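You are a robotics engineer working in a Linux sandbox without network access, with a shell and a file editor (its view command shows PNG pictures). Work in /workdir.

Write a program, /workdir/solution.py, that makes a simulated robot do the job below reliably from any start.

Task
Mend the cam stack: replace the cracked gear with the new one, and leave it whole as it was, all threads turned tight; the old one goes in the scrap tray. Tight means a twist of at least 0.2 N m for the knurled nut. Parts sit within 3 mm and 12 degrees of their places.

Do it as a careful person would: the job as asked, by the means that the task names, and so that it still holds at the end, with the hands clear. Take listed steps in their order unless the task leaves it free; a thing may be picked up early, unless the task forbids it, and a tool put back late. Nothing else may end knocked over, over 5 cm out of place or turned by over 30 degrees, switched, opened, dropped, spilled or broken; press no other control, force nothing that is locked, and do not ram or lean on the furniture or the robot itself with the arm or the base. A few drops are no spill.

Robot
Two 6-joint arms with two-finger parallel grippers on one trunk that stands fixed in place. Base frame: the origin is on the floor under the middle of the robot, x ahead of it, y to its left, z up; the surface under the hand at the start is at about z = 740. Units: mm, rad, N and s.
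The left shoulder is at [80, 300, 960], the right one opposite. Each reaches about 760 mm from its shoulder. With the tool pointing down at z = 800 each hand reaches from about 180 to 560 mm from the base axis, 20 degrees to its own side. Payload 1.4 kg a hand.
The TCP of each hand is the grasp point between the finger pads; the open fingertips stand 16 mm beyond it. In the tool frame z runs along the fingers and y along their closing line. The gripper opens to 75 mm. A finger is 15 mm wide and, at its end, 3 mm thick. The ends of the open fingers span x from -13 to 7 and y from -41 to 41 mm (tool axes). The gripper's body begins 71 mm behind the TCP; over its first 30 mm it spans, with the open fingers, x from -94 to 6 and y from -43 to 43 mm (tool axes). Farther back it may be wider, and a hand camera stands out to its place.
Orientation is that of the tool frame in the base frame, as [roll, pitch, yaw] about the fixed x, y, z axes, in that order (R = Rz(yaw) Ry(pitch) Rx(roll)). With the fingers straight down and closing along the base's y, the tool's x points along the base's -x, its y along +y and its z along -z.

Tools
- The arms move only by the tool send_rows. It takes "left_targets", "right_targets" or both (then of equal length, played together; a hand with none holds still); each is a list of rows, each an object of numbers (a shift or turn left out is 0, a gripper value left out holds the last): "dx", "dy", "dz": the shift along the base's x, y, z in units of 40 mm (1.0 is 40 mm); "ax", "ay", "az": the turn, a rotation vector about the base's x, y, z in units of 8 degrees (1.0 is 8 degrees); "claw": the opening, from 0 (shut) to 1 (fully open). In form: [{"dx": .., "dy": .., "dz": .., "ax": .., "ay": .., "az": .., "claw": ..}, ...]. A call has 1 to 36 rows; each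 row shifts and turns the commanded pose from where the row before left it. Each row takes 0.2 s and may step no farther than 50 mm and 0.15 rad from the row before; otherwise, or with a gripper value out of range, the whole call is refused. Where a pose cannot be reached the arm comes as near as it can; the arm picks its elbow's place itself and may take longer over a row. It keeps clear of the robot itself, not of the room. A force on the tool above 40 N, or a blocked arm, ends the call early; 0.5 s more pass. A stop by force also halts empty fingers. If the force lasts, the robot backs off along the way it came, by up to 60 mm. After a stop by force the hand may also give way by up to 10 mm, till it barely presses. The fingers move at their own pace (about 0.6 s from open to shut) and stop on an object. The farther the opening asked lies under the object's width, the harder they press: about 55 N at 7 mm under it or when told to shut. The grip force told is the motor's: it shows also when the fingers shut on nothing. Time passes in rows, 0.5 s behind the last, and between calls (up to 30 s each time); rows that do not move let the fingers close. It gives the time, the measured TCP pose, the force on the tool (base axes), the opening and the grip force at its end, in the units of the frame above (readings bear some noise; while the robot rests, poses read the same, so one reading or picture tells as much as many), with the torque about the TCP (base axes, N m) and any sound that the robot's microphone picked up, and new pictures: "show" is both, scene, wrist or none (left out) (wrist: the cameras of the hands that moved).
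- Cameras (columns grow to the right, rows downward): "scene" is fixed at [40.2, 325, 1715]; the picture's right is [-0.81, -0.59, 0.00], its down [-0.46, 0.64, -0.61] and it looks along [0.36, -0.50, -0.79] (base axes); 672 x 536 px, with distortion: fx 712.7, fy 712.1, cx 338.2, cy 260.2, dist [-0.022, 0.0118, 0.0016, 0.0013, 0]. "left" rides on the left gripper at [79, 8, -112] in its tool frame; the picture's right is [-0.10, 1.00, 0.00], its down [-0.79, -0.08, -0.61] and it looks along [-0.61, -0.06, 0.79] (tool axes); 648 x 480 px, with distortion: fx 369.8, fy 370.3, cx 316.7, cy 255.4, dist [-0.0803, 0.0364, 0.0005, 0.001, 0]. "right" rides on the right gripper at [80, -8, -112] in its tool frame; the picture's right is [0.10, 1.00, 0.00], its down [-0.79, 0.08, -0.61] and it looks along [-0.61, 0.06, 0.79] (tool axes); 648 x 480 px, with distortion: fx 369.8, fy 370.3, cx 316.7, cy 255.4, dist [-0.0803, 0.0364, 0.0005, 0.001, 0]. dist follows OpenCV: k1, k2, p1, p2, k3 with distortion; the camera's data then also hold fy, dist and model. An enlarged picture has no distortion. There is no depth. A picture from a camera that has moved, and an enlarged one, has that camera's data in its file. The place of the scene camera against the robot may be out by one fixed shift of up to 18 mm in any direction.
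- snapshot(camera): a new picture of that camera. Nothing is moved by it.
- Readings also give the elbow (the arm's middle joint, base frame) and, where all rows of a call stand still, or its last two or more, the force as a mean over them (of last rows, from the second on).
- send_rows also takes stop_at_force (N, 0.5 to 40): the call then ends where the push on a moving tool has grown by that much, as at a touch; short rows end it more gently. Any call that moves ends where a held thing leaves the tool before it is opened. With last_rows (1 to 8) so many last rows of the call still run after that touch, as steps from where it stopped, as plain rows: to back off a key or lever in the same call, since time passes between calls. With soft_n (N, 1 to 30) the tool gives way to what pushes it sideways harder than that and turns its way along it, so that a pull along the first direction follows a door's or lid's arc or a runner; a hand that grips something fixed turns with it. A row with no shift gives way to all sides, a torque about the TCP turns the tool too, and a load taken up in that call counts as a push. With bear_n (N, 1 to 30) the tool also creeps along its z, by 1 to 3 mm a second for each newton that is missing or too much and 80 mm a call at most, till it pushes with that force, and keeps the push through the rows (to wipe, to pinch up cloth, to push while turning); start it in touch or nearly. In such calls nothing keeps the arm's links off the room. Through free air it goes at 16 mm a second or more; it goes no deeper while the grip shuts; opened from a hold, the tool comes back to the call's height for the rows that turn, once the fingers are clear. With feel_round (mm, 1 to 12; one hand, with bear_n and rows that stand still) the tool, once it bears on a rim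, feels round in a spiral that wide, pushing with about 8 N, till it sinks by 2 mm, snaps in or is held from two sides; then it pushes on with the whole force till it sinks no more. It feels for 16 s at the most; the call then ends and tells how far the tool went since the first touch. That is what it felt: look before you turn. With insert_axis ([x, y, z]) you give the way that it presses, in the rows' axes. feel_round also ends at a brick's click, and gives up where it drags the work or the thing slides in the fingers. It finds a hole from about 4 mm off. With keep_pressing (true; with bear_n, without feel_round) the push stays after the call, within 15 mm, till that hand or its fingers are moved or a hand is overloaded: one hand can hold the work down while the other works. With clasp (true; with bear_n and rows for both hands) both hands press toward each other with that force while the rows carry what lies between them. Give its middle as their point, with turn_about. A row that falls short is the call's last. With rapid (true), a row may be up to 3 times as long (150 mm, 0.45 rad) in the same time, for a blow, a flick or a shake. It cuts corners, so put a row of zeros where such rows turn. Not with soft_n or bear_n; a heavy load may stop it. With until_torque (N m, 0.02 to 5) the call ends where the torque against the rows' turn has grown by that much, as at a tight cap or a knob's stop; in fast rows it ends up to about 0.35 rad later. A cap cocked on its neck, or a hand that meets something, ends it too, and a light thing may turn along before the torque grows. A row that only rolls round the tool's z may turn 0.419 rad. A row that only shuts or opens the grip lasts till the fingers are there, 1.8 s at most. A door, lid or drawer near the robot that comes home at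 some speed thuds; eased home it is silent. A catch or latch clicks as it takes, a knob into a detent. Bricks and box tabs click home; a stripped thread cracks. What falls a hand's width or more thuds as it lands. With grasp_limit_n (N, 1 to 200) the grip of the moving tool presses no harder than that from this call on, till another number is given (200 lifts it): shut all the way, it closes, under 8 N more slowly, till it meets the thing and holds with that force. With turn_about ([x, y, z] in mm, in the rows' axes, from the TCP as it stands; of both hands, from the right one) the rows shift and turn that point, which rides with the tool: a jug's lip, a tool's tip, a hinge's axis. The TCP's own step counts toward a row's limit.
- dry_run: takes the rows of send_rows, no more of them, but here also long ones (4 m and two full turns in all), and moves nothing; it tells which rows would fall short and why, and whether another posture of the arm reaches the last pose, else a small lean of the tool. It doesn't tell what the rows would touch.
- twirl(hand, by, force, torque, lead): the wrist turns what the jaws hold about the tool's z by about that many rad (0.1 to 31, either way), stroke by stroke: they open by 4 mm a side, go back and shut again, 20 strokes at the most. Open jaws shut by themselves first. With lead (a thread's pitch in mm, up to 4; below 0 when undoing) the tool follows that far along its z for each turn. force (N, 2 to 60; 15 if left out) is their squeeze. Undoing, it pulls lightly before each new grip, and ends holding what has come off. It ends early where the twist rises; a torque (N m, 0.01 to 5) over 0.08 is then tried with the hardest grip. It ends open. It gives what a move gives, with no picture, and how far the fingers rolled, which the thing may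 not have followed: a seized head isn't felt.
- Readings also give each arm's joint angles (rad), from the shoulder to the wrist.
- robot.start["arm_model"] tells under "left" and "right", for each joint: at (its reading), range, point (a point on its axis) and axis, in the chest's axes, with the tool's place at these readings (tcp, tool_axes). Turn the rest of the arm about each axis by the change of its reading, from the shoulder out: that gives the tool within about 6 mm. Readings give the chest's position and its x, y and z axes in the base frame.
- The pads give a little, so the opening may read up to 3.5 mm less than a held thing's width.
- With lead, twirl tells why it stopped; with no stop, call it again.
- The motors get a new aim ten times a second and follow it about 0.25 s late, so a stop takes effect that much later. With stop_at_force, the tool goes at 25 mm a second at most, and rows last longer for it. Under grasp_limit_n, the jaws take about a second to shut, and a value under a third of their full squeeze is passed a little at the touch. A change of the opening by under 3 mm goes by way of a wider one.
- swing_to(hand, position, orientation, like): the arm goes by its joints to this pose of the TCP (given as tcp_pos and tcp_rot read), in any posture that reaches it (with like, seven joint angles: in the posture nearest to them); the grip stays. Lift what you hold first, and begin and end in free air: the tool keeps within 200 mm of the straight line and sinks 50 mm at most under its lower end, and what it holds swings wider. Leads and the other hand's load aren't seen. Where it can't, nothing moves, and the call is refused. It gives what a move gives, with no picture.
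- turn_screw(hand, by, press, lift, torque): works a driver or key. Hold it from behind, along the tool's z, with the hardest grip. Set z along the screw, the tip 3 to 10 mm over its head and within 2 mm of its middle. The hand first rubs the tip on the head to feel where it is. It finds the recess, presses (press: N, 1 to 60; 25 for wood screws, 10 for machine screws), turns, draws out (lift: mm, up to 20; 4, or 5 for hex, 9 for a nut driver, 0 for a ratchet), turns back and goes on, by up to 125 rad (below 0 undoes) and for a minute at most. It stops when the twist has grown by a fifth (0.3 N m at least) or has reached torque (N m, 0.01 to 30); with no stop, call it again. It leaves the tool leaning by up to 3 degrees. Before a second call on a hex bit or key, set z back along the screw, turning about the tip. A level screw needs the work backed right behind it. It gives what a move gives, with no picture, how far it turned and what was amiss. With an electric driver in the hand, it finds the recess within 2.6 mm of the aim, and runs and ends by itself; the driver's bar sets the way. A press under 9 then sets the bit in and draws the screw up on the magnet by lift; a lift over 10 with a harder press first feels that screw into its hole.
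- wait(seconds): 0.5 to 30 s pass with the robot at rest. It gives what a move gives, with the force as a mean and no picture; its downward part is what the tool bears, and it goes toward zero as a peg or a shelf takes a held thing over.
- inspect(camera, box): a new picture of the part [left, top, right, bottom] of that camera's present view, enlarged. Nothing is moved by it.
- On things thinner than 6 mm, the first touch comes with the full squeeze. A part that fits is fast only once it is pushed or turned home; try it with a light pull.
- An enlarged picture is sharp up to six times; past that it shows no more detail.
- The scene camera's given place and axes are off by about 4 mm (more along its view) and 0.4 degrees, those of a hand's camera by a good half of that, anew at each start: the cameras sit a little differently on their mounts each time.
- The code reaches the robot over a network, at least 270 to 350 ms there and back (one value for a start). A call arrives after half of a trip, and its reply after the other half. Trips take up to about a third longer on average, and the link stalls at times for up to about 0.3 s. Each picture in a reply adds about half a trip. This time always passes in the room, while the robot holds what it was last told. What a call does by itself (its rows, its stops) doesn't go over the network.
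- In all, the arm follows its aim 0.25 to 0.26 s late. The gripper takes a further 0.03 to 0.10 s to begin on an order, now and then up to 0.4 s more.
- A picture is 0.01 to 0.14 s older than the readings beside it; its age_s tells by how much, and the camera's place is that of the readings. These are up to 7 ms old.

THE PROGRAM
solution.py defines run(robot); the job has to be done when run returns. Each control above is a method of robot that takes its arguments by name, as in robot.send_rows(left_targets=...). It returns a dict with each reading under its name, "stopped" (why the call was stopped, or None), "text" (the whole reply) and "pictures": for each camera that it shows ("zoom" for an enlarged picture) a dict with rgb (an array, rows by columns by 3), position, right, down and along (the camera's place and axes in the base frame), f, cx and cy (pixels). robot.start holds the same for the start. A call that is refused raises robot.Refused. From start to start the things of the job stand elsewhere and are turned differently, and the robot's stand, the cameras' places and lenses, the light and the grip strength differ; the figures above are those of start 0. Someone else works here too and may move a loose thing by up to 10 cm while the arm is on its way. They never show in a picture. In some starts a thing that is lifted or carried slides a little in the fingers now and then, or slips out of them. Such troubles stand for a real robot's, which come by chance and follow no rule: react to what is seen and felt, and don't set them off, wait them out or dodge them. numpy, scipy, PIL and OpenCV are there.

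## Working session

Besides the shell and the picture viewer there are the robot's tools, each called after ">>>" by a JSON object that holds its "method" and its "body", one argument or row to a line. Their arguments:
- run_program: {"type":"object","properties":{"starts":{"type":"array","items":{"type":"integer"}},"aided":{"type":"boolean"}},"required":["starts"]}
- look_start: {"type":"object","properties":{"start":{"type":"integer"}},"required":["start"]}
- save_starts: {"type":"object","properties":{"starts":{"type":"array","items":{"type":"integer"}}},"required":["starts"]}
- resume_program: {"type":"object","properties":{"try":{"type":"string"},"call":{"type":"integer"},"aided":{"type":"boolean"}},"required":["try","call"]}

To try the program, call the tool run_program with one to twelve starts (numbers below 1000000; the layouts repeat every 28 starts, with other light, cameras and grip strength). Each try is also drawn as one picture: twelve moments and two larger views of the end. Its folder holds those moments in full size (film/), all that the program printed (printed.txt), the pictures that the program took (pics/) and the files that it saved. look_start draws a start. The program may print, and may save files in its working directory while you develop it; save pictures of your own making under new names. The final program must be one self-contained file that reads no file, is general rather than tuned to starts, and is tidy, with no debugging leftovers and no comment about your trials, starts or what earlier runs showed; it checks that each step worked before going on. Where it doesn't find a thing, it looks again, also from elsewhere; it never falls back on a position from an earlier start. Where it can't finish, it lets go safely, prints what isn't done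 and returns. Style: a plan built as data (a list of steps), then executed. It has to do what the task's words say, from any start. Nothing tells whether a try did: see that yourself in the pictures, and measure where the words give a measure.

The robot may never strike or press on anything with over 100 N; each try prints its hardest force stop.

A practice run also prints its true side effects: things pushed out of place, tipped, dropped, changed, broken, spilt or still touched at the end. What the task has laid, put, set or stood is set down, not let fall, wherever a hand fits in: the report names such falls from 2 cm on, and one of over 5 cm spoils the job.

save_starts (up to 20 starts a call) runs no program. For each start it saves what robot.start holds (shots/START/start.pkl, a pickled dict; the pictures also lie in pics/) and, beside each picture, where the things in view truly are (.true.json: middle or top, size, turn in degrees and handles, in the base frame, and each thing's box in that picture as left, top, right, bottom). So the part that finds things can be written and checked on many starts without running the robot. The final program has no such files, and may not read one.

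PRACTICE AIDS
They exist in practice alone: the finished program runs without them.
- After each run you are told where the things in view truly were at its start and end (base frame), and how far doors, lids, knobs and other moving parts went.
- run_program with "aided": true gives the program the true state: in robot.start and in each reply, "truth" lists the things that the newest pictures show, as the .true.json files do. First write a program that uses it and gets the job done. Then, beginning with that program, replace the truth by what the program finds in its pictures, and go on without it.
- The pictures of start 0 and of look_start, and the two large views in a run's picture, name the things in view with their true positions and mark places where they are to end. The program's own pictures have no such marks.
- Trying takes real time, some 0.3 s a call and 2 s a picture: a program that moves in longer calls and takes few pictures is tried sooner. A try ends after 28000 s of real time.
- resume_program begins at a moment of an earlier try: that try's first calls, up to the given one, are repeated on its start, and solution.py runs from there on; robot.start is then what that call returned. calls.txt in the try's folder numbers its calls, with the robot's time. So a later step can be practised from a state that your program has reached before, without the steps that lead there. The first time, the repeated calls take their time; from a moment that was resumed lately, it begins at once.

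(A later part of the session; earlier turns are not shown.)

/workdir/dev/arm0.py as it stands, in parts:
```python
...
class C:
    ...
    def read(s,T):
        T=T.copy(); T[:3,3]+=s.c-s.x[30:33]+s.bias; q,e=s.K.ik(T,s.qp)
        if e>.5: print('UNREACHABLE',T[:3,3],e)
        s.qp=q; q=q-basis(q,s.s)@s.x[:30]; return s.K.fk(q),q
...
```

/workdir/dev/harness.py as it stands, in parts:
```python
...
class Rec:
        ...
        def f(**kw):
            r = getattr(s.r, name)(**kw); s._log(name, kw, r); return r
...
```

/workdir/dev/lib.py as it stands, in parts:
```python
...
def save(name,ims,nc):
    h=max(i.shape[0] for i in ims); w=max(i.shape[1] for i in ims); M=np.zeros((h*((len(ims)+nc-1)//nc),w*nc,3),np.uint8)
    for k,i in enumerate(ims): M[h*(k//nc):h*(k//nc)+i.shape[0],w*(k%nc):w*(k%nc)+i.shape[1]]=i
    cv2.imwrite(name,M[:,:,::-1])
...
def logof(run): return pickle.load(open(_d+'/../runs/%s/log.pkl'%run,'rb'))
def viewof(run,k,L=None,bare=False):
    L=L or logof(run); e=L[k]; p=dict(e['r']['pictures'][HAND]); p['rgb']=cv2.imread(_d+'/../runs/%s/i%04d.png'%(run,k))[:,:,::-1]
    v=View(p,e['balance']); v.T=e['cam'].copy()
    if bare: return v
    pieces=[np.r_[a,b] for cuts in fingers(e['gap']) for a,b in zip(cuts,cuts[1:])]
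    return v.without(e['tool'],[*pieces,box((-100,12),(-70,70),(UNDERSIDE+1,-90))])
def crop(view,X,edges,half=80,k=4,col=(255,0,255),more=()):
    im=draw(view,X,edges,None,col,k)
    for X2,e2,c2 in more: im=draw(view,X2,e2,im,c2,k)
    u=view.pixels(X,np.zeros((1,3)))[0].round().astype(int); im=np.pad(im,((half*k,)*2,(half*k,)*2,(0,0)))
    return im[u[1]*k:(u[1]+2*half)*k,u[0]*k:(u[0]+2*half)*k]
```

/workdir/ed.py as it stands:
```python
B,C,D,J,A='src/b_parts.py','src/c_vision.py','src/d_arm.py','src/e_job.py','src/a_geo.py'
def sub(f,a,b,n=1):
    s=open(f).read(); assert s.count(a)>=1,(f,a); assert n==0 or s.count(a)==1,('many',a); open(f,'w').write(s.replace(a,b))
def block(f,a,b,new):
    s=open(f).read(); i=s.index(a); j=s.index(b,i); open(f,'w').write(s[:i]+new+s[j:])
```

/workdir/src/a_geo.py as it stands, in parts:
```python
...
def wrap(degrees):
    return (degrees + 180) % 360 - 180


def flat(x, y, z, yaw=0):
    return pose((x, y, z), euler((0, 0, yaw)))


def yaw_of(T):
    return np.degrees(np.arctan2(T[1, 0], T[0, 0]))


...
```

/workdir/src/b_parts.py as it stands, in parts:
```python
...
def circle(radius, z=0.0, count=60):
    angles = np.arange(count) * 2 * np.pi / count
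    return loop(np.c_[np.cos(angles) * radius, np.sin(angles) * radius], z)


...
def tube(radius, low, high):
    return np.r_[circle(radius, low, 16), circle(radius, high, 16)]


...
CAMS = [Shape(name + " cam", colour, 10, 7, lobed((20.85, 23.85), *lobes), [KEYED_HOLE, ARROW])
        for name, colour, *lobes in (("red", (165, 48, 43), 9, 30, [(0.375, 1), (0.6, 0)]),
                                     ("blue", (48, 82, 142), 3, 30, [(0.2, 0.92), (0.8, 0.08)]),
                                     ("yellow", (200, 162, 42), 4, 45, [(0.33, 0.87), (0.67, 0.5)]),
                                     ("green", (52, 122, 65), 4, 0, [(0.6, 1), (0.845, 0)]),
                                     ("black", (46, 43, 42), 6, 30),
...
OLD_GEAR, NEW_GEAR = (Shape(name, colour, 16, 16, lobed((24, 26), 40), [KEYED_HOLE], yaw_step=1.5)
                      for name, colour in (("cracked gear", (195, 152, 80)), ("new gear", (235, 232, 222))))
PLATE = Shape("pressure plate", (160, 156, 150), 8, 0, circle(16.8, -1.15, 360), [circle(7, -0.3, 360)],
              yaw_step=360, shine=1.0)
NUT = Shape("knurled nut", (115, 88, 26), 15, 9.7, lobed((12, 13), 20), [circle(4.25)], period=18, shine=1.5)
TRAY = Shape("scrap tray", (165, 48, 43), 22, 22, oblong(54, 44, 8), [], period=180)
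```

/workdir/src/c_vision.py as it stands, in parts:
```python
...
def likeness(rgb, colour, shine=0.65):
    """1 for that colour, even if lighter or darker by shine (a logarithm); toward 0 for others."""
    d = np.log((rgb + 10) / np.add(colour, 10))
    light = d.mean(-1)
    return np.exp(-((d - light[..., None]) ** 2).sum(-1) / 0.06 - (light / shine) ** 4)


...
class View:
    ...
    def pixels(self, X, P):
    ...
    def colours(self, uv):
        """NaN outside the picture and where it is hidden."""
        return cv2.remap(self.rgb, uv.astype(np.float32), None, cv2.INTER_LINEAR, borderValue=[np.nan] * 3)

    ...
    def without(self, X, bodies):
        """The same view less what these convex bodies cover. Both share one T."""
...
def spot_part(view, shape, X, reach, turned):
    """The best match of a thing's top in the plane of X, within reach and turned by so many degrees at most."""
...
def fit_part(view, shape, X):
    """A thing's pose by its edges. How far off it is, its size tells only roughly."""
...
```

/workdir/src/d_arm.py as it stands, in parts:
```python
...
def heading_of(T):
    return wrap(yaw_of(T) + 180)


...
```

View /workdir/tmp/a.png

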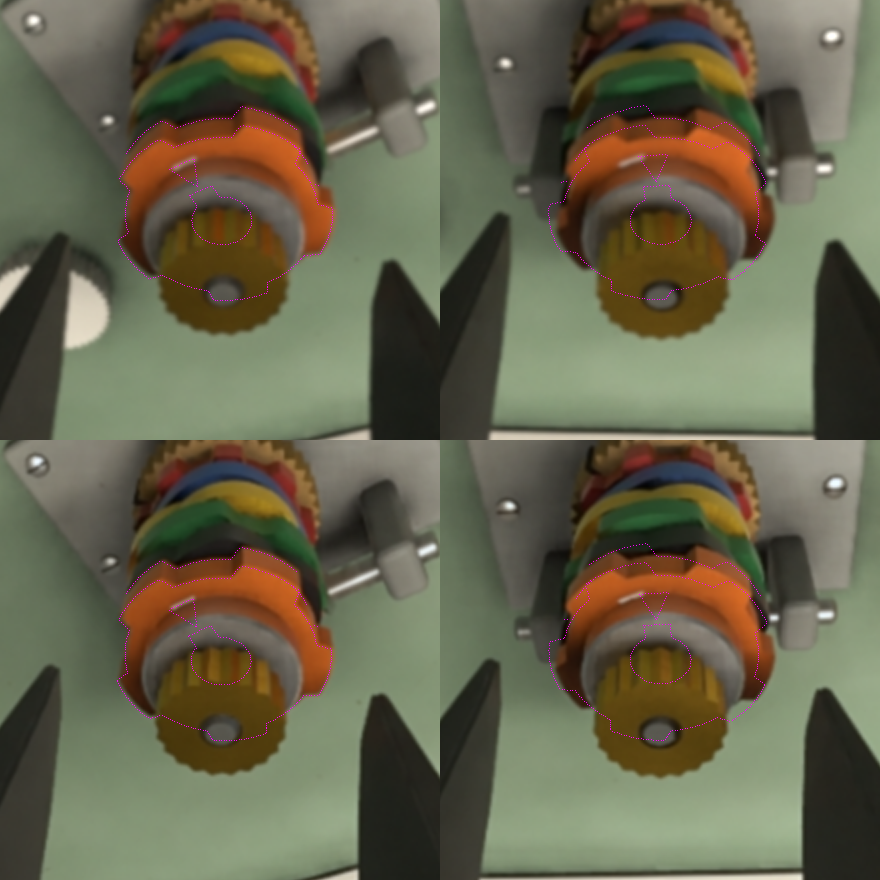

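```bash
cd /workdir && cat > t22.py <<'EOF'
import sys; sys.path.insert(0,'dev')
from lib import *
import re
def tops(L,k):
    t=L[k]['r']['truth']; c=[x for x in t if x['name']=='pattern cam']; return [wrap(x['yaw']+90) for x in sorted(c,key=lambda x:-x['centre'][2])]
for run,lo in (('017_start1',0),('017_start15',0),('017_start2',0),('014_start0',395),('016_start5',95)):
    L=logof(run)
    ks=[k for k,e in enumerate(L) if 'cam' in e and k>=lo and e['tool'][2,3]<900][:9]
    for k in ks:
        v=viewof(run,k,L).without(flat(0,0,0),[tube(17.8,850,858),tube(14,858,873)])
        out=[]
        for i in (5,):
            sh=CAMS[i]; X=flat(0,0,800+10*i)
            g,s=spot_part(v,sh,X,4,24); f=fit_part(v,sh,g)
            out.append('%s spot %.2f yaw %.0f fit %.1f n %d share %.2f xyz %s'%(sh.name,s,yaw_of(g),yaw_of(f.X),f.count,f.share,f.X[:3,3].round(1)))
        print(run,k,'h %.0f'%heading_of(L[k]['tool']),tops(L,k)[:3],*out)
EOF
python3 t22.py
```

```text
017_start1 45 h -35 [0.0, 0.0, 0.0] orange cam spot 0.41 yaw -3 fit -2.4 n 102 share 0.52 xyz [ -3.1   1.8 849.7]
017_start1 58 h -11 [18.0, 6.0, 5.0] orange cam spot 0.39 yaw 15 fit 14.7 n 101 share 0.52 xyz [ -3.6   0.7 849.8]
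017_start1 60 h -0 [18.0, 6.0, 5.0] orange cam spot 0.31 yaw 15 fit 16.1 n 102 share 0.52 xyz [ -3.2  -0.4 847.1]
017_start15 41 h 114 [0.0, 0.0, 0.0] orange cam spot 0.24 yaw 0 fit -0.7 n 102 share 0.59 xyz [  2.3  -3.1 849.4]
017_start15 49 h -35 [0.0, 0.0, 0.0] orange cam spot 0.39 yaw 0 fit -0.1 n 140 share 0.64 xyz [ -2.2   1.8 847.8]
017_start15 63 h -10 [18.0, 5.0, 4.0] orange cam spot 0.39 yaw 15 fit 16.1 n 108 share 0.51 xyz [ -3.6   0.7 850.6]
017_start15 65 h 0 [18.0, 5.0, 4.0] orange cam spot 0.33 yaw 18 fit 18.0 n 107 share 0.56 xyz [ -2.9   0.3 847.1]
017_start2 16 h 140 [0.0, 0.0, 0.0] orange cam spot 0.27 yaw 3 fit 2.5 n 109 share 0.56 xyz [  3.3  -2.6 849.1]
017_start2 35 h -35 [0.0, 0.0, 0.0] orange cam spot 0.39 yaw -3 fit -1.2 n 113 share 0.55 xyz [ -2.3   1.9 848.6]
017_start2 51 h -11 [17.0, 4.0, 4.0] orange cam spot 0.40 yaw 15 fit 15.9 n 123 share 0.60 xyz [ -2.6   1.  849.5]
017_start2 53 h -0 [17.0, 4.0, 4.0] orange cam spot 0.30 yaw 15 fit 16.7 n 99 share 0.52 xyz [ -3.2   0.4 848. ]
014_start0 396 h 135 [0.0, 0.0, 0.0] orange cam spot 0.18 yaw 0 fit 0.6 n 124 share 0.65 xyz [  2.1  -2.2 845.4]
014_start0 401 h 135 [-18.0, -11.0, -7.0] orange cam spot 0.17 yaw -18 fit -18.4 n 120 share 0.65 xyz [  1.6  -1.7 843.1]
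014_start0 407 h 135 [-19.0, -11.0, -8.0] orange cam spot 0.15 yaw -21 fit -19.2 n 103 share 0.57 xyz [  2.2  -2.3 845.2]
014_start0 413 h 135 [-19.0, -11.0, -7.0] orange cam spot 0.16 yaw -18 fit -18.9 n 117 share 0.64 xyz [  1.8  -2.  844.1]
014_start0 419 h 135 [-19.0, -11.0, -7.0] orange cam spot 0.17 yaw -21 fit -18.0 n 94 share 0.55 xyz [  2.7  -3.4 847.3]
014_start0 425 h 135 [-19.0, -11.0, -7.0] orange cam spot 0.17 yaw -21 fit -19.3 n 118 share 0.63 xyz [  1.6  -1.7 843.1]
014_start0 431 h 135 [-16.0, -9.0, -7.0] orange cam spot 0.14 yaw -18 fit -16.9 n 98 share 0.55 xyz [  3.4  -3.7 848.3]
014_start0 436 h 135 [-15.0, -8.0, -6.0] orange cam spot 0.17 yaw -15 fit -13.7 n 110 share 0.60 xyz [  2.6  -3.1 846.1]
014_start0 442 h 135 [-14.0, -8.0, -6.0] orange cam spot 0.17 yaw -12 fit -12.7 n 110 share 0.61 xyz [  2.5  -2.8 846.5]
016_start5 99 h 129 [9.0, 8.0, 8.0] orange cam spot 0.24 yaw 9 fit 9.3 n 120 share 0.60 xyz [  2.7  -3.6 848.9]
016_start5 105 h 129 [9.0, 8.0, 8.0] orange cam spot 0.21 yaw 9 fit 10.1 n 123 share 0.62 xyz [  2.7  -3.5 848.3]
016_start5 110 h 129 [9.0, 8.0, 8.0] orange cam spot 0.23 yaw 9 fit 9.1 n 124 share 0.62 xyz [  2.8  -3.5 848.6]
016_start5 116 h 129 [9.0, 8.0, 8.0] orange cam spot 0.20 yaw 9 fit 9.9 n 115 share 0.59 xyz [  2.5  -3.2 847.5]
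016_start5 122 h 129 [9.0, 8.0, 8.0] orange cam spot 0.21 yaw 9 fit 9.0 n 111 share 0.59 xyz [  2.8  -3.5 848.3]
016_start5 128 h 129 [9.0, 8.0, 8.0] orange cam spot 0.21 yaw 9 fit 10.4 n 119 share 0.61 xyz [  2.7  -3.4 847.6]
016_start5 134 h 129 [9.0, 8.0, 8.0] orange cam spot 0.20 yaw 9 fit 10.2 n 100 share 0.53 xyz [  3.1  -3.7 848.8]
016_start5 140 h 129 [9.0, 8.0, 8.0] orange cam spot 0.22 yaw 9 fit 9.6 n 122 share 0.64 xyz [  2.6  -3.3 848.3]
016_start5 145 h 130 [9.0, 8.0, 8.0] orange cam spot 0.29 yaw 9 fit 9.4 n 118 share 0.59 xyz [  2.5  -3.2 848.9]
```

```bash
cd /workdir && sed -i 's/spot_part(v,sh,X,4,24)/spot_part(v,sh,X,1.5,24)/' t22.py && python3 t22.py
```

```text
017_start1 45 h -35 [0.0, 0.0, 0.0] orange cam spot 0.30 yaw -3 fit -3.6 n 65 share 0.38 xyz [ -0.3   0.8 848.7]
017_start1 58 h -11 [18.0, 6.0, 5.0] orange cam spot 0.28 yaw 15 fit 17.6 n 142 share 0.69 xyz [  0.4   0.6 848.6]
017_start1 60 h -0 [18.0, 6.0, 5.0] orange cam spot 0.22 yaw 15 fit 18.3 n 68 share 0.42 xyz [ -1.9   0.1 850.4]
017_start15 41 h 114 [0.0, 0.0, 0.0] orange cam spot 0.09 yaw 0 fit -0.9 n 148 share 0.78 xyz [  0.8  -0.7 849.7]
017_start15 49 h -35 [0.0, 0.0, 0.0] orange cam spot 0.29 yaw -3 fit -3.2 n 82 share 0.43 xyz [ -1.2   1.5 849.2]
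017_start15 63 h -10 [18.0, 5.0, 4.0] orange cam spot 0.27 yaw 18 fit 18.3 n 194 share 0.84 xyz [  0.1   0.6 849. ]
017_start15 65 h 0 [18.0, 5.0, 4.0] orange cam spot 0.23 yaw 18 fit 18.7 n 179 share 0.85 xyz [ -0.3   0.4 849.5]
017_start2 16 h 140 [0.0, 0.0, 0.0] orange cam spot 0.20 yaw 3 fit -0.4 n 175 share 0.83 xyz [  0.9  -0.5 848.8]
017_start2 35 h -35 [0.0, 0.0, 0.0] orange cam spot 0.31 yaw -3 fit -4.3 n 80 share 0.44 xyz [ -1.2   1.6 849.1]
017_start2 51 h -11 [17.0, 4.0, 4.0] orange cam spot 0.26 yaw 15 fit 16.9 n 177 share 0.80 xyz [  0.6   0.7 848.5]
017_start2 53 h -0 [17.0, 4.0, 4.0] orange cam spot 0.22 yaw 15 fit 17.4 n 83 share 0.49 xyz [ -0.9   0.3 849.6]
014_start0 396 h 135 [0.0, 0.0, 0.0] orange cam spot 0.07 yaw 0 fit -0.2 n 190 share 0.91 xyz [  0.6  -0.7 848.4]
014_start0 401 h 135 [-18.0, -11.0, -7.0] orange cam spot 0.09 yaw -18 fit -18.7 n 185 share 0.92 xyz [  1.   -1.3 849.1]
014_start0 407 h 135 [-19.0, -11.0, -8.0] orange cam spot 0.09 yaw -21 fit -19.5 n 178 share 0.91 xyz [  0.9  -1.2 848.9]
014_start0 413 h 135 [-19.0, -11.0, -7.0] orange cam spot 0.09 yaw -21 fit -19.1 n 188 share 0.94 xyz [  0.9  -1.2 848.9]
014_start0 419 h 135 [-19.0, -11.0, -7.0] orange cam spot 0.10 yaw -18 fit -19.1 n 196 share 0.94 xyz [  0.8  -1.4 848.7]
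014_start0 425 h 135 [-19.0, -11.0, -7.0] orange cam spot 0.10 yaw -21 fit -19.3 n 177 share 0.92 xyz [  0.9  -1.3 848.9]
014_start0 431 h 135 [-16.0, -9.0, -7.0] orange cam spot 0.08 yaw -18 fit -16.8 n 179 share 0.90 xyz [  1.   -1.3 849.1]
014_start0 436 h 135 [-15.0, -8.0, -6.0] orange cam spot 0.10 yaw -15 fit -14.6 n 181 share 0.90 xyz [  1.   -1.2 848.8]
014_start0 442 h 135 [-14.0, -8.0, -6.0] orange cam spot 0.10 yaw -15 fit -14.3 n 192 share 0.94 xyz [  1.   -1.  848.8]
016_start5 99 h 129 [9.0, 8.0, 8.0] orange cam spot 0.10 yaw 9 fit 8.4 n 181 share 0.83 xyz [  0.9  -0.5 849.6]
016_start5 105 h 129 [9.0, 8.0, 8.0] orange cam spot 0.07 yaw 9 fit 8.3 n 189 share 0.86 xyz [  0.8  -0.5 849.4]
016_start5 110 h 129 [9.0, 8.0, 8.0] orange cam spot 0.08 yaw 9 fit 8.2 n 186 share 0.84 xyz [  1.   -0.6 849.5]
016_start5 116 h 129 [9.0, 8.0, 8.0] orange cam spot 0.06 yaw 9 fit 8.3 n 179 share 0.83 xyz [  0.9  -0.6 849.4]
016_start5 122 h 129 [9.0, 8.0, 8.0] orange cam spot 0.07 yaw 9 fit 8.1 n 183 share 0.86 xyz [  0.9  -0.6 849.3]
016_start5 128 h 129 [9.0, 8.0, 8.0] orange cam spot 0.07 yaw 6 fit 8.3 n 178 share 0.84 xyz [  1.   -0.7 849.3]
016_start5 134 h 129 [9.0, 8.0, 8.0] orange cam spot 0.06 yaw 9 fit 8.2 n 175 share 0.85 xyz [  0.9  -0.6 849.3]
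016_start5 140 h 129 [9.0, 8.0, 8.0] orange cam spot 0.07 yaw 9 fit 8.1 n 172 share 0.84 xyz [  1.   -0.7 849.4]
016_start5 145 h 130 [9.0, 8.0, 8.0] orange cam spot 0.14 yaw 9 fit 8.4 n 179 share 0.83 xyz [  0.9  -0.8 849.1]
```

```bash
cd /workdir && python3 - <<'EOF'
exec(open('/workdir/ed.py').read())
sub('t22.py',"g,s=spot_part(v,sh,X,1.5,24); f=fit_part(v,sh,g)","fs=[fit_part(v,sh,X@flat(0,0,0,y)) for y in range(-24,25,4)]; f=max(fs,key=lambda f:f.count); g=f.X; s=max([q.count for q in fs if abs(yaw_of(q.X)-yaw_of(f.X))>5])")
sub('t22.py',"for i in (5,):","for i in (5,4,3):")
sub('t22.py',"            out.append('%s spot %.2f yaw %.0f fit %.1f n %d share %.2f xyz %s'%(sh.name,s,yaw_of(g),yaw_of(f.X),f.count,f.share,f.X[:3,3].round(1)))","            out.append('| %s next %d fit %.1f n %d sh %.2f %s'%(sh.name[:3],s,yaw_of(f.X),f.count,f.share,f.X[:3,3].round())); v=v.without(X,[sh.body])")
EOF
python3 t22.py
```

```text
017_start1 45 h -35 [0.0, 0.0, 0.0] | ora next 134 fit -0.4 n 194 sh 0.86 [  0.   0. 849.] | bla next 20 fit 16.8 n 22 sh 0.67 [  2.   3. 838.] | gre next 29 fit 20.4 n 31 sh 0.69 [  0.  -1. 825.]
017_start1 58 h -11 [18.0, 6.0, 5.0] | ora next 112 fit 17.8 n 166 sh 0.76 [  1.   1. 848.] | bla next 20 fit -0.3 n 24 sh 0.72 [ -2.   1. 842.] | gre next 23 fit -7.2 n 32 sh 0.86 [ -0.   3. 831.]
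017_start1 60 h -0 [18.0, 6.0, 5.0] | ora next 107 fit 18.5 n 158 sh 0.78 [  0.   0. 849.] | bla next 15 fit -22.6 n 18 sh 0.64 [ -2.   1. 840.] | gre next 11 fit -26.2 n 11 sh 0.43 [ -2.   0. 833.]
017_start15 41 h 114 [0.0, 0.0, 0.0] | ora next 131 fit -0.9 n 163 sh 0.83 [  1.  -0. 849.] | bla next 27 fit 1.1 n 31 sh 0.91 [  1.  -2. 843.] | gre next 43 fit -0.9 n 43 sh 0.78 [  1.  -1. 830.]
017_start15 49 h -35 [0.0, 0.0, 0.0] | ora next 145 fit -0.2 n 214 sh 0.89 [  0.   0. 849.] | bla next 22 fit 14.0 n 22 sh 0.57 [  2.   2. 837.] | gre next 28 fit -9.2 n 35 sh 0.82 [  0.   1. 830.]
017_start15 63 h -10 [18.0, 5.0, 4.0] | ora next 140 fit 18.3 n 196 sh 0.85 [  0.   1. 849.] | bla next 24 fit 31.0 n 36 sh 0.52 [ -1.   6. 842.] | gre next 25 fit -0.8 n 33 sh 0.85 [ -3.   2. 837.]
017_start15 65 h 0 [18.0, 5.0, 4.0] | ora next 122 fit 18.4 n 182 sh 0.85 [  0.   0. 849.] | bla next 16 fit 1.0 n 17 sh 0.54 [ -1.   1. 840.] | gre next 33 fit 7.6 n 35 sh 1.00 [ -2.  -1. 834.]
017_start2 16 h 140 [0.0, 0.0, 0.0] | ora next 103 fit -0.4 n 184 sh 0.84 [  1.  -0. 849.] | bla next 19 fit 5.1 n 20 sh 0.84 [ -0.  -1. 837.] | gre next 27 fit 0.3 n 29 sh 0.65 [  1.  -1. 829.]
017_start2 35 h -35 [0.0, 0.0, 0.0] | ora next 143 fit -0.2 n 207 sh 0.89 [  1.   0. 849.] | bla next 18 fit 18.9 n 21 sh 0.42 [ -0.   5. 845.] | gre next 17 fit -0.1 n 18 sh 0.79 [ -0.   1. 831.]
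017_start2 51 h -11 [17.0, 4.0, 4.0] | ora next 131 fit 17.0 n 187 sh 0.84 [  1.   1. 849.] | bla next 21 fit 0.9 n 21 sh 0.63 [ -3.   2. 843.] | gre next 33 fit -13.8 n 35 sh 0.72 [ -1.   3. 832.]
017_start2 53 h -0 [17.0, 4.0, 4.0] | ora next 119 fit 17.4 n 162 sh 0.80 [  0.   0. 849.] | bla next 18 fit -23.9 n 20 sh 0.66 [ -3.  -0. 841.] | gre next 18 fit 24.0 n 19 sh 0.96 [  1.  -2. 830.]
014_start0 396 h 135 [0.0, 0.0, 0.0] | ora next 123 fit -0.4 n 200 sh 0.94 [  1.  -1. 849.] | bla next 24 fit -2.2 n 42 sh 0.81 [  2.  -1. 841.] | gre next 37 fit 1.3 n 50 sh 0.78 [  1.  -1. 829.]
014_start0 401 h 135 [-18.0, -11.0, -7.0] | ora next 85 fit -18.7 n 185 sh 0.93 [  1.  -1. 849.] | bla next 18 fit -8.5 n 40 sh 0.85 [  1.  -1. 838.] | gre next 44 fit -6.7 n 53 sh 0.79 [  2.  -1. 830.]
014_start0 407 h 135 [-19.0, -11.0, -8.0] | ora next 95 fit -19.4 n 182 sh 0.91 [  1.  -1. 849.] | bla next 28 fit -9.1 n 48 sh 0.88 [  1.  -1. 839.] | gre next 46 fit -6.9 n 53 sh 0.80 [  2.  -1. 830.]
014_start0 413 h 135 [-19.0, -11.0, -7.0] | ora next 83 fit -19.1 n 174 sh 0.90 [  1.  -1. 849.] | bla next 25 fit -8.6 n 46 sh 0.86 [  2.  -2. 840.] | gre next 42 fit -6.6 n 52 sh 0.81 [  2.  -1. 831.]
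014_start0 419 h 135 [-19.0, -11.0, -7.0] | ora next 85 fit -18.5 n 114 sh 0.65 [  1.  -1. 848.] | bla next 29 fit -8.2 n 51 sh 0.86 [  1.  -1. 839.] | gre next 42 fit -5.7 n 56 sh 0.82 [  2.  -1. 831.]
014_start0 425 h 135 [-19.0, -11.0, -7.0] | ora next 81 fit 19.6 n 95 sh 0.57 [ -0.   1. 848.] | bla next 28 fit -8.3 n 53 sh 0.91 [  2.  -2. 840.] | gre next 34 fit -5.8 n 52 sh 0.76 [  2.  -1. 831.]
014_start0 431 h 135 [-16.0, -9.0, -7.0] | ora next 95 fit -16.9 n 150 sh 0.80 [  1.  -1. 849.] | bla next 18 fit -7.5 n 45 sh 0.86 [  2.  -1. 840.] | gre next 44 fit -5.9 n 52 sh 0.78 [  2.  -2. 831.]
014_start0 436 h 135 [-15.0, -8.0, -6.0] | ora next 85 fit -14.8 n 178 sh 0.90 [  1.  -1. 849.] | bla next 23 fit -6.1 n 50 sh 0.89 [  2.  -2. 841.] | gre next 36 fit -5.2 n 51 sh 0.76 [  2.  -1. 831.]
014_start0 442 h 135 [-14.0, -8.0, -6.0] | ora next 90 fit -13.9 n 105 sh 0.61 [  1.  -1. 849.] | bla next 20 fit -8.4 n 48 sh 0.76 [  3.  -2. 841.] | gre next 38 fit -5.7 n 49 sh 0.76 [  2.  -1. 831.]
016_start5 99 h 129 [9.0, 8.0, 8.0] | ora next 145 fit 8.4 n 185 sh 0.85 [  1.  -1. 850.] | bla next 19 fit 8.0 n 33 sh 0.86 [  2.  -2. 842.] | gre next 44 fit 8.7 n 45 sh 0.78 [  2.  -3. 833.]
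016_start5 105 h 129 [9.0, 8.0, 8.0] | ora next 144 fit 8.4 n 185 sh 0.85 [  1.  -0. 849.] | bla next 16 fit 7.3 n 34 sh 0.89 [  2.  -2. 842.] | gre next 38 fit 7.9 n 43 sh 0.71 [  1.  -2. 830.]
016_start5 110 h 129 [9.0, 8.0, 8.0] | ora next 149 fit 8.2 n 182 sh 0.83 [  1.  -1. 850.] | bla next 24 fit 8.2 n 38 sh 0.88 [  2.  -2. 842.] | gre next 45 fit 8.7 n 50 sh 0.82 [  3.  -3. 835.]
016_start5 116 h 129 [9.0, 8.0, 8.0] | ora next 124 fit 8.3 n 185 sh 0.85 [  1.  -1. 849.] | bla next 15 fit 9.0 n 39 sh 0.87 [  2.  -2. 842.] | gre next 39 fit 9.2 n 44 sh 0.73 [  2.  -3. 833.]
016_start5 122 h 129 [9.0, 8.0, 8.0] | ora next 126 fit 8.2 n 183 sh 0.86 [  1.  -1. 849.] | bla next 16 fit 7.9 n 38 sh 0.88 [  2.  -2. 842.] | gre next 37 fit 8.7 n 48 sh 0.76 [  3.  -3. 834.]
016_start5 128 h 129 [9.0, 8.0, 8.0] | ora next 144 fit 8.3 n 174 sh 0.82 [  1.  -1. 849.] | bla next 17 fit 7.7 n 41 sh 0.85 [  2.  -2. 842.] | gre next 39 fit 8.8 n 43 sh 0.74 [  3.  -3. 835.]
016_start5 134 h 129 [9.0, 8.0, 8.0] | ora next 127 fit 8.3 n 181 sh 0.87 [  1.  -1. 849.] | bla next 16 fit 7.1 n 41 sh 0.89 [  2.  -1. 841.] | gre next 40 fit 8.3 n 50 sh 0.81 [  3.  -4. 835.]
016_start5 140 h 129 [9.0, 8.0, 8.0] | ora next 115 fit 8.2 n 174 sh 0.84 [  1.  -1. 849.] | bla next 17 fit 8.4 n 44 sh 0.92 [  2.  -2. 842.] | gre next 41 fit 8.6 n 49 sh 0.81 [  3.  -3. 834.]
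016_start5 145 h 130 [9.0, 8.0, 8.0] | ora next 61 fit 8.2 n 161 sh 0.78 [  1.  -1. 849.] | bla next 20 fit 9.2 n 37 sh 0.80 [  1.  -1. 841.] | gre next 40 fit 9.5 n 49 sh 0.82 [  2.  -2. 832.]
```

```bash
cd /workdir && grep -a "cracked gear\|new gear" runs/014_start0/out.txt | cut -c1-200 | head -40; grep -a "cracked gear\|new gear" runs/012_start*/out.txt | cut -c1-200 | head -20
```

```text
=== 12 scrap the cracked gear  call 17 t 374 wall 535
     cracked gear thr spot 0.28 n 254 share 0.72 [ -0.4  -0.1 789.5] [-0.   0.1  0.7] d [-0.4 -0.1 -0.5] TRUE off [-0.5 -0.1 -0.5] yaw -0 tilt 0
     cracked gear thr spot 0.08  NONE at [  0.   0. 790.] [0. 0. 0.]
     cracked gear held spot 0.25  NONE at [ -6.8 169.7 861.4] [-0.1  0.   0.6]
     cracked gear held spot 0.25  NONE at [ -6.8 169.7 861.4] [-0.1  0.   0.6]
     cracked gear rest spot 0.70 n 387 share 0.84 [ 25.  167.9 760. ] [ 0.2 -0.   1.3] d [-0.1  0.4 -0. ] TRUE off [-1.   0.9 -0. ] yaw 0 tilt 0
=== 13 fit the new gear  call 37 t 407 wall 579
     new gear rest spot 0.77 n 394 share 0.86 [-94.9  57.5 756. ] [   0.1   -0.  -132.2] d [ 1.1 -1.1 -0. ] TRUE off [ 1.1 -0.5 -0. ] yaw -0 tilt 0
     new gear rest spot 0.38 n 277 share 0.76 [-94.5  57.6 755.9] [   0.2   -0.1 -114.1] d [ 0.4  0.1 -0.1] TRUE off [ 1.5 -1.4 -0.1] yaw 18 tilt 0
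     new gear held spot 0.68 n 316 share 0.83 [  93.1 -200.5  798.8] [-0.8 -0.3 71.7] d [ 0.1 -0.1 -0.1] TRUE off [ 0.2  0.5 -2.2] yaw 10 tilt 1
     new gear rest spot 0.80 n 405 share 0.86 [  68.5 -176.6  756. ] [-0.1  0.1 63. ] d [ 0.5  0.6 -0. ] TRUE off [ 0.5  1.4 -0. ] yaw 0 tilt 0
     new gear rest spot 0.79 n 399 share 0.86 [  68.9 -178.5  755.9] [-0.1  0.2 62.9] d [ 0.4 -1.8 -0. ] TRUE off [ 0.9 -0.5 -0.1] yaw -0 tilt 0
     new gear rest spot 0.39 n 314 share 0.82 [  69.2 -180.2  755.9] [-0.2  0.3 62.8] d [ 0.3 -1.7 -0.1] TRUE off [ 1.2 -1.2 -0.1] yaw -0 tilt 0
     new gear held spot 0.54 n 312 share 0.82 [  3.5   2.3 901.1] [ 0.4 -0.3 -0.1] d [ 0.1 -0.  -0.2] TRUE off [ 0.6  0.3 -0.9] yaw -0 tilt 0
     new gear held spot 0.56 n 317 share 0.82 [  3.2   1.  895.5] [ 0.1 -0.6  0.2] d [ 0.1 -0.1 -0.1] TRUE off [ 0.3 -0.  -1.5] yaw 0 tilt 1
     new gear held spot 0.67 n 325 share 0.84 [  0.8   0.2 893.6] [-0.2  0.   0. ] d [ 0.1 -0.1 -0.1] TRUE off [-0.3  0.2 -1.4] yaw 0 tilt 0
     new gear held spot 0.59 n 310 share 0.82 [  3.3   1.1 897.3] [ 0.2 -0.8  0.2] d [ 0.1 -0.  -0. ] TRUE off [ 0.4  0.1 -0.7] yaw 0 tilt 1
     new gear climb spot 0.66 n 300 share 0.83 [  0.1   0.1 789.9] [ 0.1  0.  -9.1] d [ 0.1  0.1 -0.1] TRUE off [ 0.1  0.1 -0.1] yaw -9 tilt 0
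     new gear thr spot 0.78 n 279 share 0.79 [  0.3  -0.  790.1] [ 0.  -0.1  8.9] d [ 0.3 -0.   0.1] TRUE off [ 0.3 -0.   0.1] yaw 9 tilt 0
     new gear thr spot 0.76 n 265 share 0.78 [  0.3  -0.1 790.1] [ 0.  -0.1 -9.1] d [ 0.3 -0.1  0.1] TRUE off [ 0.3 -0.   0.1] yaw -9 tilt 0
     new gear thr spot 0.75 n 268 share 0.76 [  0.3   0.1 790.1] [-0.  -0.1  8.9] d [0.3 0.1 0.1] TRUE off [0.3 0.1 0.1] yaw 9 tilt 0
     new gear thr spot 0.74 n 275 share 0.78 [  0.3   0.1 790.1] [ 0.  -0.1 -0.1] d [0.3 0.1 0.1] TRUE off [0.3 0.1 0.1] yaw -0 tilt 0
runs/012_start0/out.txt:=== 1 find the new gear  call 13 t 19 wall 27
runs/012_start0/out.txt:     wide new gear [-93.7  57.5 756. ] [   0.    0. -132.] 0.90
runs/012_start0/out.txt:     new gear rest spot 0.89 n 395 share 0.79 [-96.   58.7 756. ] [  -0.    -0.  -132.1] d [-2.2  1.1 -0. ] TRUE off [ 0.   0.7 -0. ] yaw -0 tilt 0
runs/012_start0/out.txt:Not done: set cam 1 aside; scrap the cracked gear; fit the new gear; fit cam 1; fit cam 2; fit cam 3; fit cam 4; fit cam 5; fit cam 6; fit the pressure plate; put the nut on; t
runs/012_start10/out.txt:=== 1 find the new gear  call 41 t 68 wall 81
runs/012_start10/out.txt:     wide new gear [-113.2  126.   756. ] [  0.   0. -48.] 0.86
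runs/012_start10/out.txt:     new gear rest spot 0.84 n 350 share 0.69 [-115.5  129.1  756. ] [ -0.    0.  -47.1] d [-2.3  3.1  0. ] TRUE off [-0.5  1.1  0. ] yaw -0 tilt 0
runs/012_start10/out.txt:Not done: set cam 5 aside; set cam 4 aside; set cam 3 aside; set cam 2 aside; set cam 1 aside; scrap the cracked gear; fit the new gear; fit cam 1; fit cam 2; fit cam 3; fit c
runs/012_start3/out.txt:=== 1 find the new gear  call 13 t 19 wall 27
runs/012_start3/out.txt:     wide new gear [-111.5    0.8  756. ] [  0.   0. 120.] 0.89
runs/012_start3/out.txt:     new gear rest spot 0.86 n 385 share 0.76 [-113.1    1.8  756. ] [  0.1   0.  120.2] d [-1.6  1.  -0. ] TRUE off [-0.1 -0.3 -0. ] yaw 0 tilt 0
runs/012_start3/out.txt:Not done: set cam 2 aside; set cam 1 aside; scrap the cracked gear; fit the new gear; fit cam 1; fit cam 2; fit cam 3; fit cam 4; fit cam 5; fit cam 6; fit the pressure plate; 
runs/012_start5/out.txt:=== 1 find the new gear  call 13 t 19 wall 27
runs/012_start5/out.txt:     wide new gear [-145.8  127.   756. ] [   0.    0. -156.] 0.73
runs/012_start5/out.txt:     new gear rest spot 0.73 n 396 share 0.79 [-146.9  129.9  756. ] [  -0.1   -0.2 -146.6] d [-1.1  2.9 -0. ] TRUE off [ 1.   0.9 -0. ] yaw -1 tilt 0
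runs/012_start5/out.txt:Not done: set cam 5 aside; set cam 4 aside; set cam 3 aside; set cam 2 aside; set cam 1 aside; scrap the cracked gear; fit the new gear; fit cam 1; fit cam 2; fit cam 3; fit ca
```

```bash
cd /workdir && cat > t23.py <<'EOF'
import sys; sys.path.insert(0,'dev')
from lib import *
L=logof('014_start0'); ims=[]
for k,e in enumerate(L):
    for name,X,spread,a,r in e.get('measures',[]):
        if 'gear' in name and len(ims)<12 and 'cam' in e:
            sh=OLD_GEAR if 'cracked' in name else NEW_GEAR
            v=viewof('014_start0',k,L,True); Y=X if r is None else r
            c=v.colours(v.pixels(Y,circle(17)[None]))[0]
            print(k,name,np.nanmedian(c,0), 'like %.2f'%np.nanmean(likeness(c,sh.colour,sh.shine)))
            ims.append(crop(v,Y,sh.edges,110,2))
save('tmp/a.png',ims,4)
EOF
python3 t23.py
```

```text
20 cracked gear [75.88 56.76 30.34] like 0.38
26 cracked gear [56.59 45.49 27.87] like 0.16
30 cracked gear [61.83 47.94 29.78] like 0.21
30 cracked gear [61.83 47.94 29.78] like 0.21
37 cracked gear [102.31  76.48  39.52] like 0.80
40 new gear [130.73 125.62 111.75] like 0.81
43 new gear [86.71 84.04 72.92] like 0.37
46 new gear [150.93 144.18 130.07] like 0.74
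53 new gear [215.91 206.54 186.47] like 0.94
56 new gear [143.45 136.52 120.64] like 0.81
62 new gear [87.26 82.22 70.87] like 0.27
65 new gear [112.92 107.3   96.71] like 0.56
```

View /workdir/tmp/a.png

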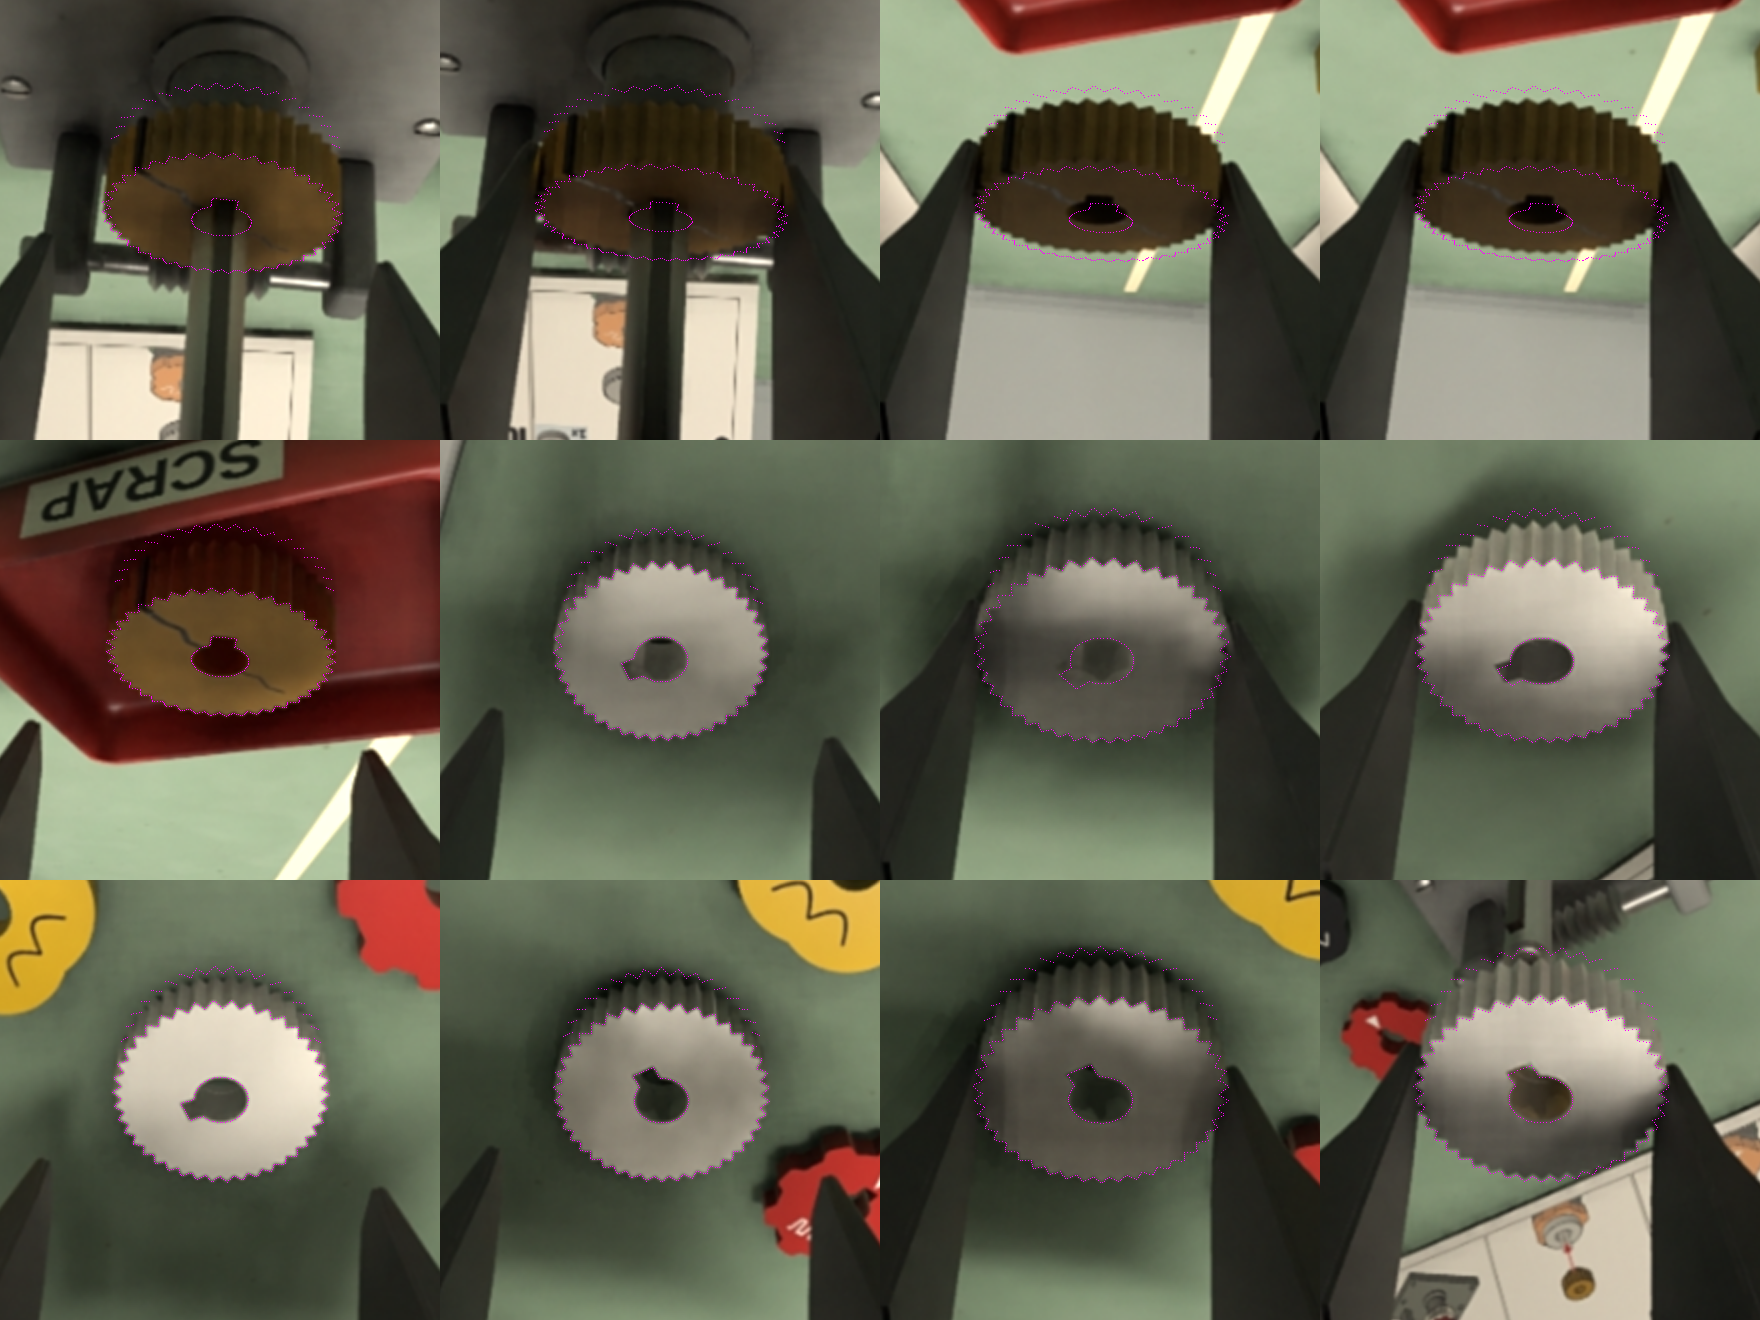

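```bash
cd /workdir && cat > t24.py <<'EOF'
import sys,glob,os; sys.path.insert(0,'dev')
from lib import *
SH={s.name:s for s in (*CAMS,OLD_GEAR,NEW_GEAR,PLATE,NUT,TRAY)}
C={}
runs=sys.argv[1:] or ['012_start0','012_start3','012_start5','012_start10','014_start0']
for run in runs:
    L=logof(run)
    for k,e in enumerate(L):
        for name,X,spread,a,r in e.get('measures',[]):
            if 'cam' in e and (r is not None or 'gear' in name) and name!='scrap tray':
                sh=SH[name]; v=viewof(run,k,L); Y=X if r is None else r
                c=v.colours(v.pixels(Y,circle(.72*sh.radius)[None]))[0]
                C.setdefault(name,[]).append([*np.nanmedian(c,0),np.nanmean(likeness(c,sh.colour,sh.shine))])
for n,c in C.items():
    c=np.array(c); c=c[~np.isnan(c[:,0])]; sh=SH[n]; l=np.log((c[:,:3]+10)/np.add(sh.colour,10)).mean(1)
    print(n,len(c),sh.colour,'light',np.percentile(l,[0,10,50,90,100]),'median',np.median(c[:,:3],0).round(),'darkest',c[np.argmin(l),:3].round(),'like',np.percentile(c[:,3],[0,10,50]))
EOF
python3 t24.py; grep -aho "grip [0-9]*" runs/01[5]*/out.txt | sort | uniq -c; python3 - <<'EOF'
import sys; sys.path.insert(0,'/workdir/dev')
from lib import *
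for r in ('017_start1','017_start2','017_start15','017_start18','016_start3','016_start10'):
    L=logof(r); print(r,max(e['r'].get('right_grip_force',0) for e in L))
EOF
```

```text
knurled nut 107 (115, 88, 26) light [-0.84 -0.77 -0.45 -0.14  0.15] median [71. 54. 12.] darkest [46. 33.  5.] like [0.76 0.8  0.92]
new gear 19 (235, 232, 222) light [-0.96 -0.83 -0.3  -0.02  0.01] median [178. 171. 155.] darkest [89. 85. 72.] like [0.29 0.51 0.82]
pressure plate 23 (160, 156, 150) light [-0.83 -0.75 -0.52 -0.28 -0.16] median [93. 88. 80.] darkest [65. 64. 58.] like [0.62 0.64 0.78]
orange cam 23 (190, 95, 38) light [-0.78 -0.74 -0.42 -0.08 -0.02] median [120.  56.  23.] darkest [70. 36. 17.] like [0.39 0.42 0.53]
black cam 43 (46, 43, 42) light [-0.65 -0.47 -0.17 -0.04 -0.  ] median [37. 36. 33.] darkest [19. 18. 17.] like [0.57 0.79 0.91]
green cam 17 (52, 122, 65) light [-0.83 -0.71 -0.37 -0.18 -0.14] median [37. 77. 41.] darkest [22. 39. 23.] like [0.43 0.47 0.6 ]
yellow cam 15 (200, 162, 42) light [-0.7  -0.66 -0.35 -0.07 -0.04] median [137. 112.  27.] darkest [93. 71. 18.] like [0.32 0.37 0.51]
blue cam 25 (48, 82, 142) light [-0.87 -0.86 -0.71 -0.11 -0.04] median [24. 34. 56.] darkest [21. 28. 41.] like [0.32 0.33 0.41]
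red cam 28 (165, 48, 43) light [-0.8  -0.75 -0.5   0.04  0.07] median [81. 28. 24.] darkest [52. 19. 17.] like [0.38 0.4  0.53]
cracked gear 5 (195, 152, 80) light [-1.07 -1.04 -0.99 -0.7  -0.61] median [60. 47. 28.] darkest [56. 42. 25.] like [0.15 0.15 0.16]
      7 grip 54
     66 grip 55
      8 grip 56
      4 grip 57
     73 grip 58
      4 grip 59
017_start1 57.5
017_start2 57.3
017_start15 60.7
017_start18 54.8
016_start3 57.6
016_start10 60.5
```

```bash
cd /workdir && cat t18.py; cat t17.py | head -40
```

```text
import sys; sys.path.insert(0,'dev')
from lib import *
from collections import defaultdict
S={s.name:s for s in (*CAMS, OLD_GEAR, NEW_GEAR, PLATE, NUT, TRAY)}
R=defaultdict(list)
def m(v,shape,X):
    v=v.without(WORLD, shaft(X[2, 3] if np.hypot(*X[:2, 3]) < 8 else BOSS))
    g,sc=spot_part(v,shape,X,8,15); f=fit_part(v,shape,g); return sc,f.share,f.count,f
for run in ('012_start0','012_start3','012_start5','012_start10'):
    L=logof(run); cnt=defaultdict(int)
    for k,e in enumerate(L):
        for name,X,spread,a,r in e.get('measures',[])[:1]:
            if name=='scrap tray' or (r is None and not (name=='black cam' and spread==THREADED)): continue
            kind={HELD:'held',RESTING:'rest',THREADED:'thr',CLIMBING:'climb'}.get(tuple(spread))
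            if kind=='thr' and e['gap']<52: kind='gripped'
            cnt[name,kind]+=1
            if cnt[name,kind]>3: continue
            v=viewof(run,k,L); X=X if r is None else r
            R[name,kind].append(m(v,S[name],X)[:3])
            if kind in('thr','rest'):
                R[name,'x +8'].append(m(v,S[name],raised(X,8))[:3])
                if S[name] in CAMS: R[name,'x other'].append(m(v,CAMS[(CAMS.index(S[name])+k%5+1)%6],X)[:3])
                if kind=='rest': R[name,'x away'].append(m(v,S[name],flat(0,25,0)@X)[:3])
for k in sorted(R):
    a=np.array(R[k]); print('%-16s %-8s n%2d spot %.2f-%.2f share %.2f-%.2f count %d-%d'%(*k,len(a),a[:,0].min(),a[:,0].max(),a[:,1].min(),a[:,1].max(),a[:,2].min(),a[:,2].max()))
import sys; sys.path.insert(0,'dev')
from lib import *
ims=[]
S={s.name:s for s in (*CAMS, OLD_GEAR, NEW_GEAR, PLATE, NUT, TRAY)}
for run in ('012_start0','012_start3','012_start5','012_start10'):
    L=logof(run); n=0
    for k,e in enumerate(L):
        for name,X,spread,a,r in e.get('measures',[])[:1]:
            if name=='black cam' and n<3:
                v=viewof(run,k,L,bare=True); n+=1
                v.rgb=255*(v.rgb/255)**0.6
                ims.append(crop(v,X if r is None else r,S[name].edges,half=95,k=2))
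save('tmp/a.png',ims,4)
```

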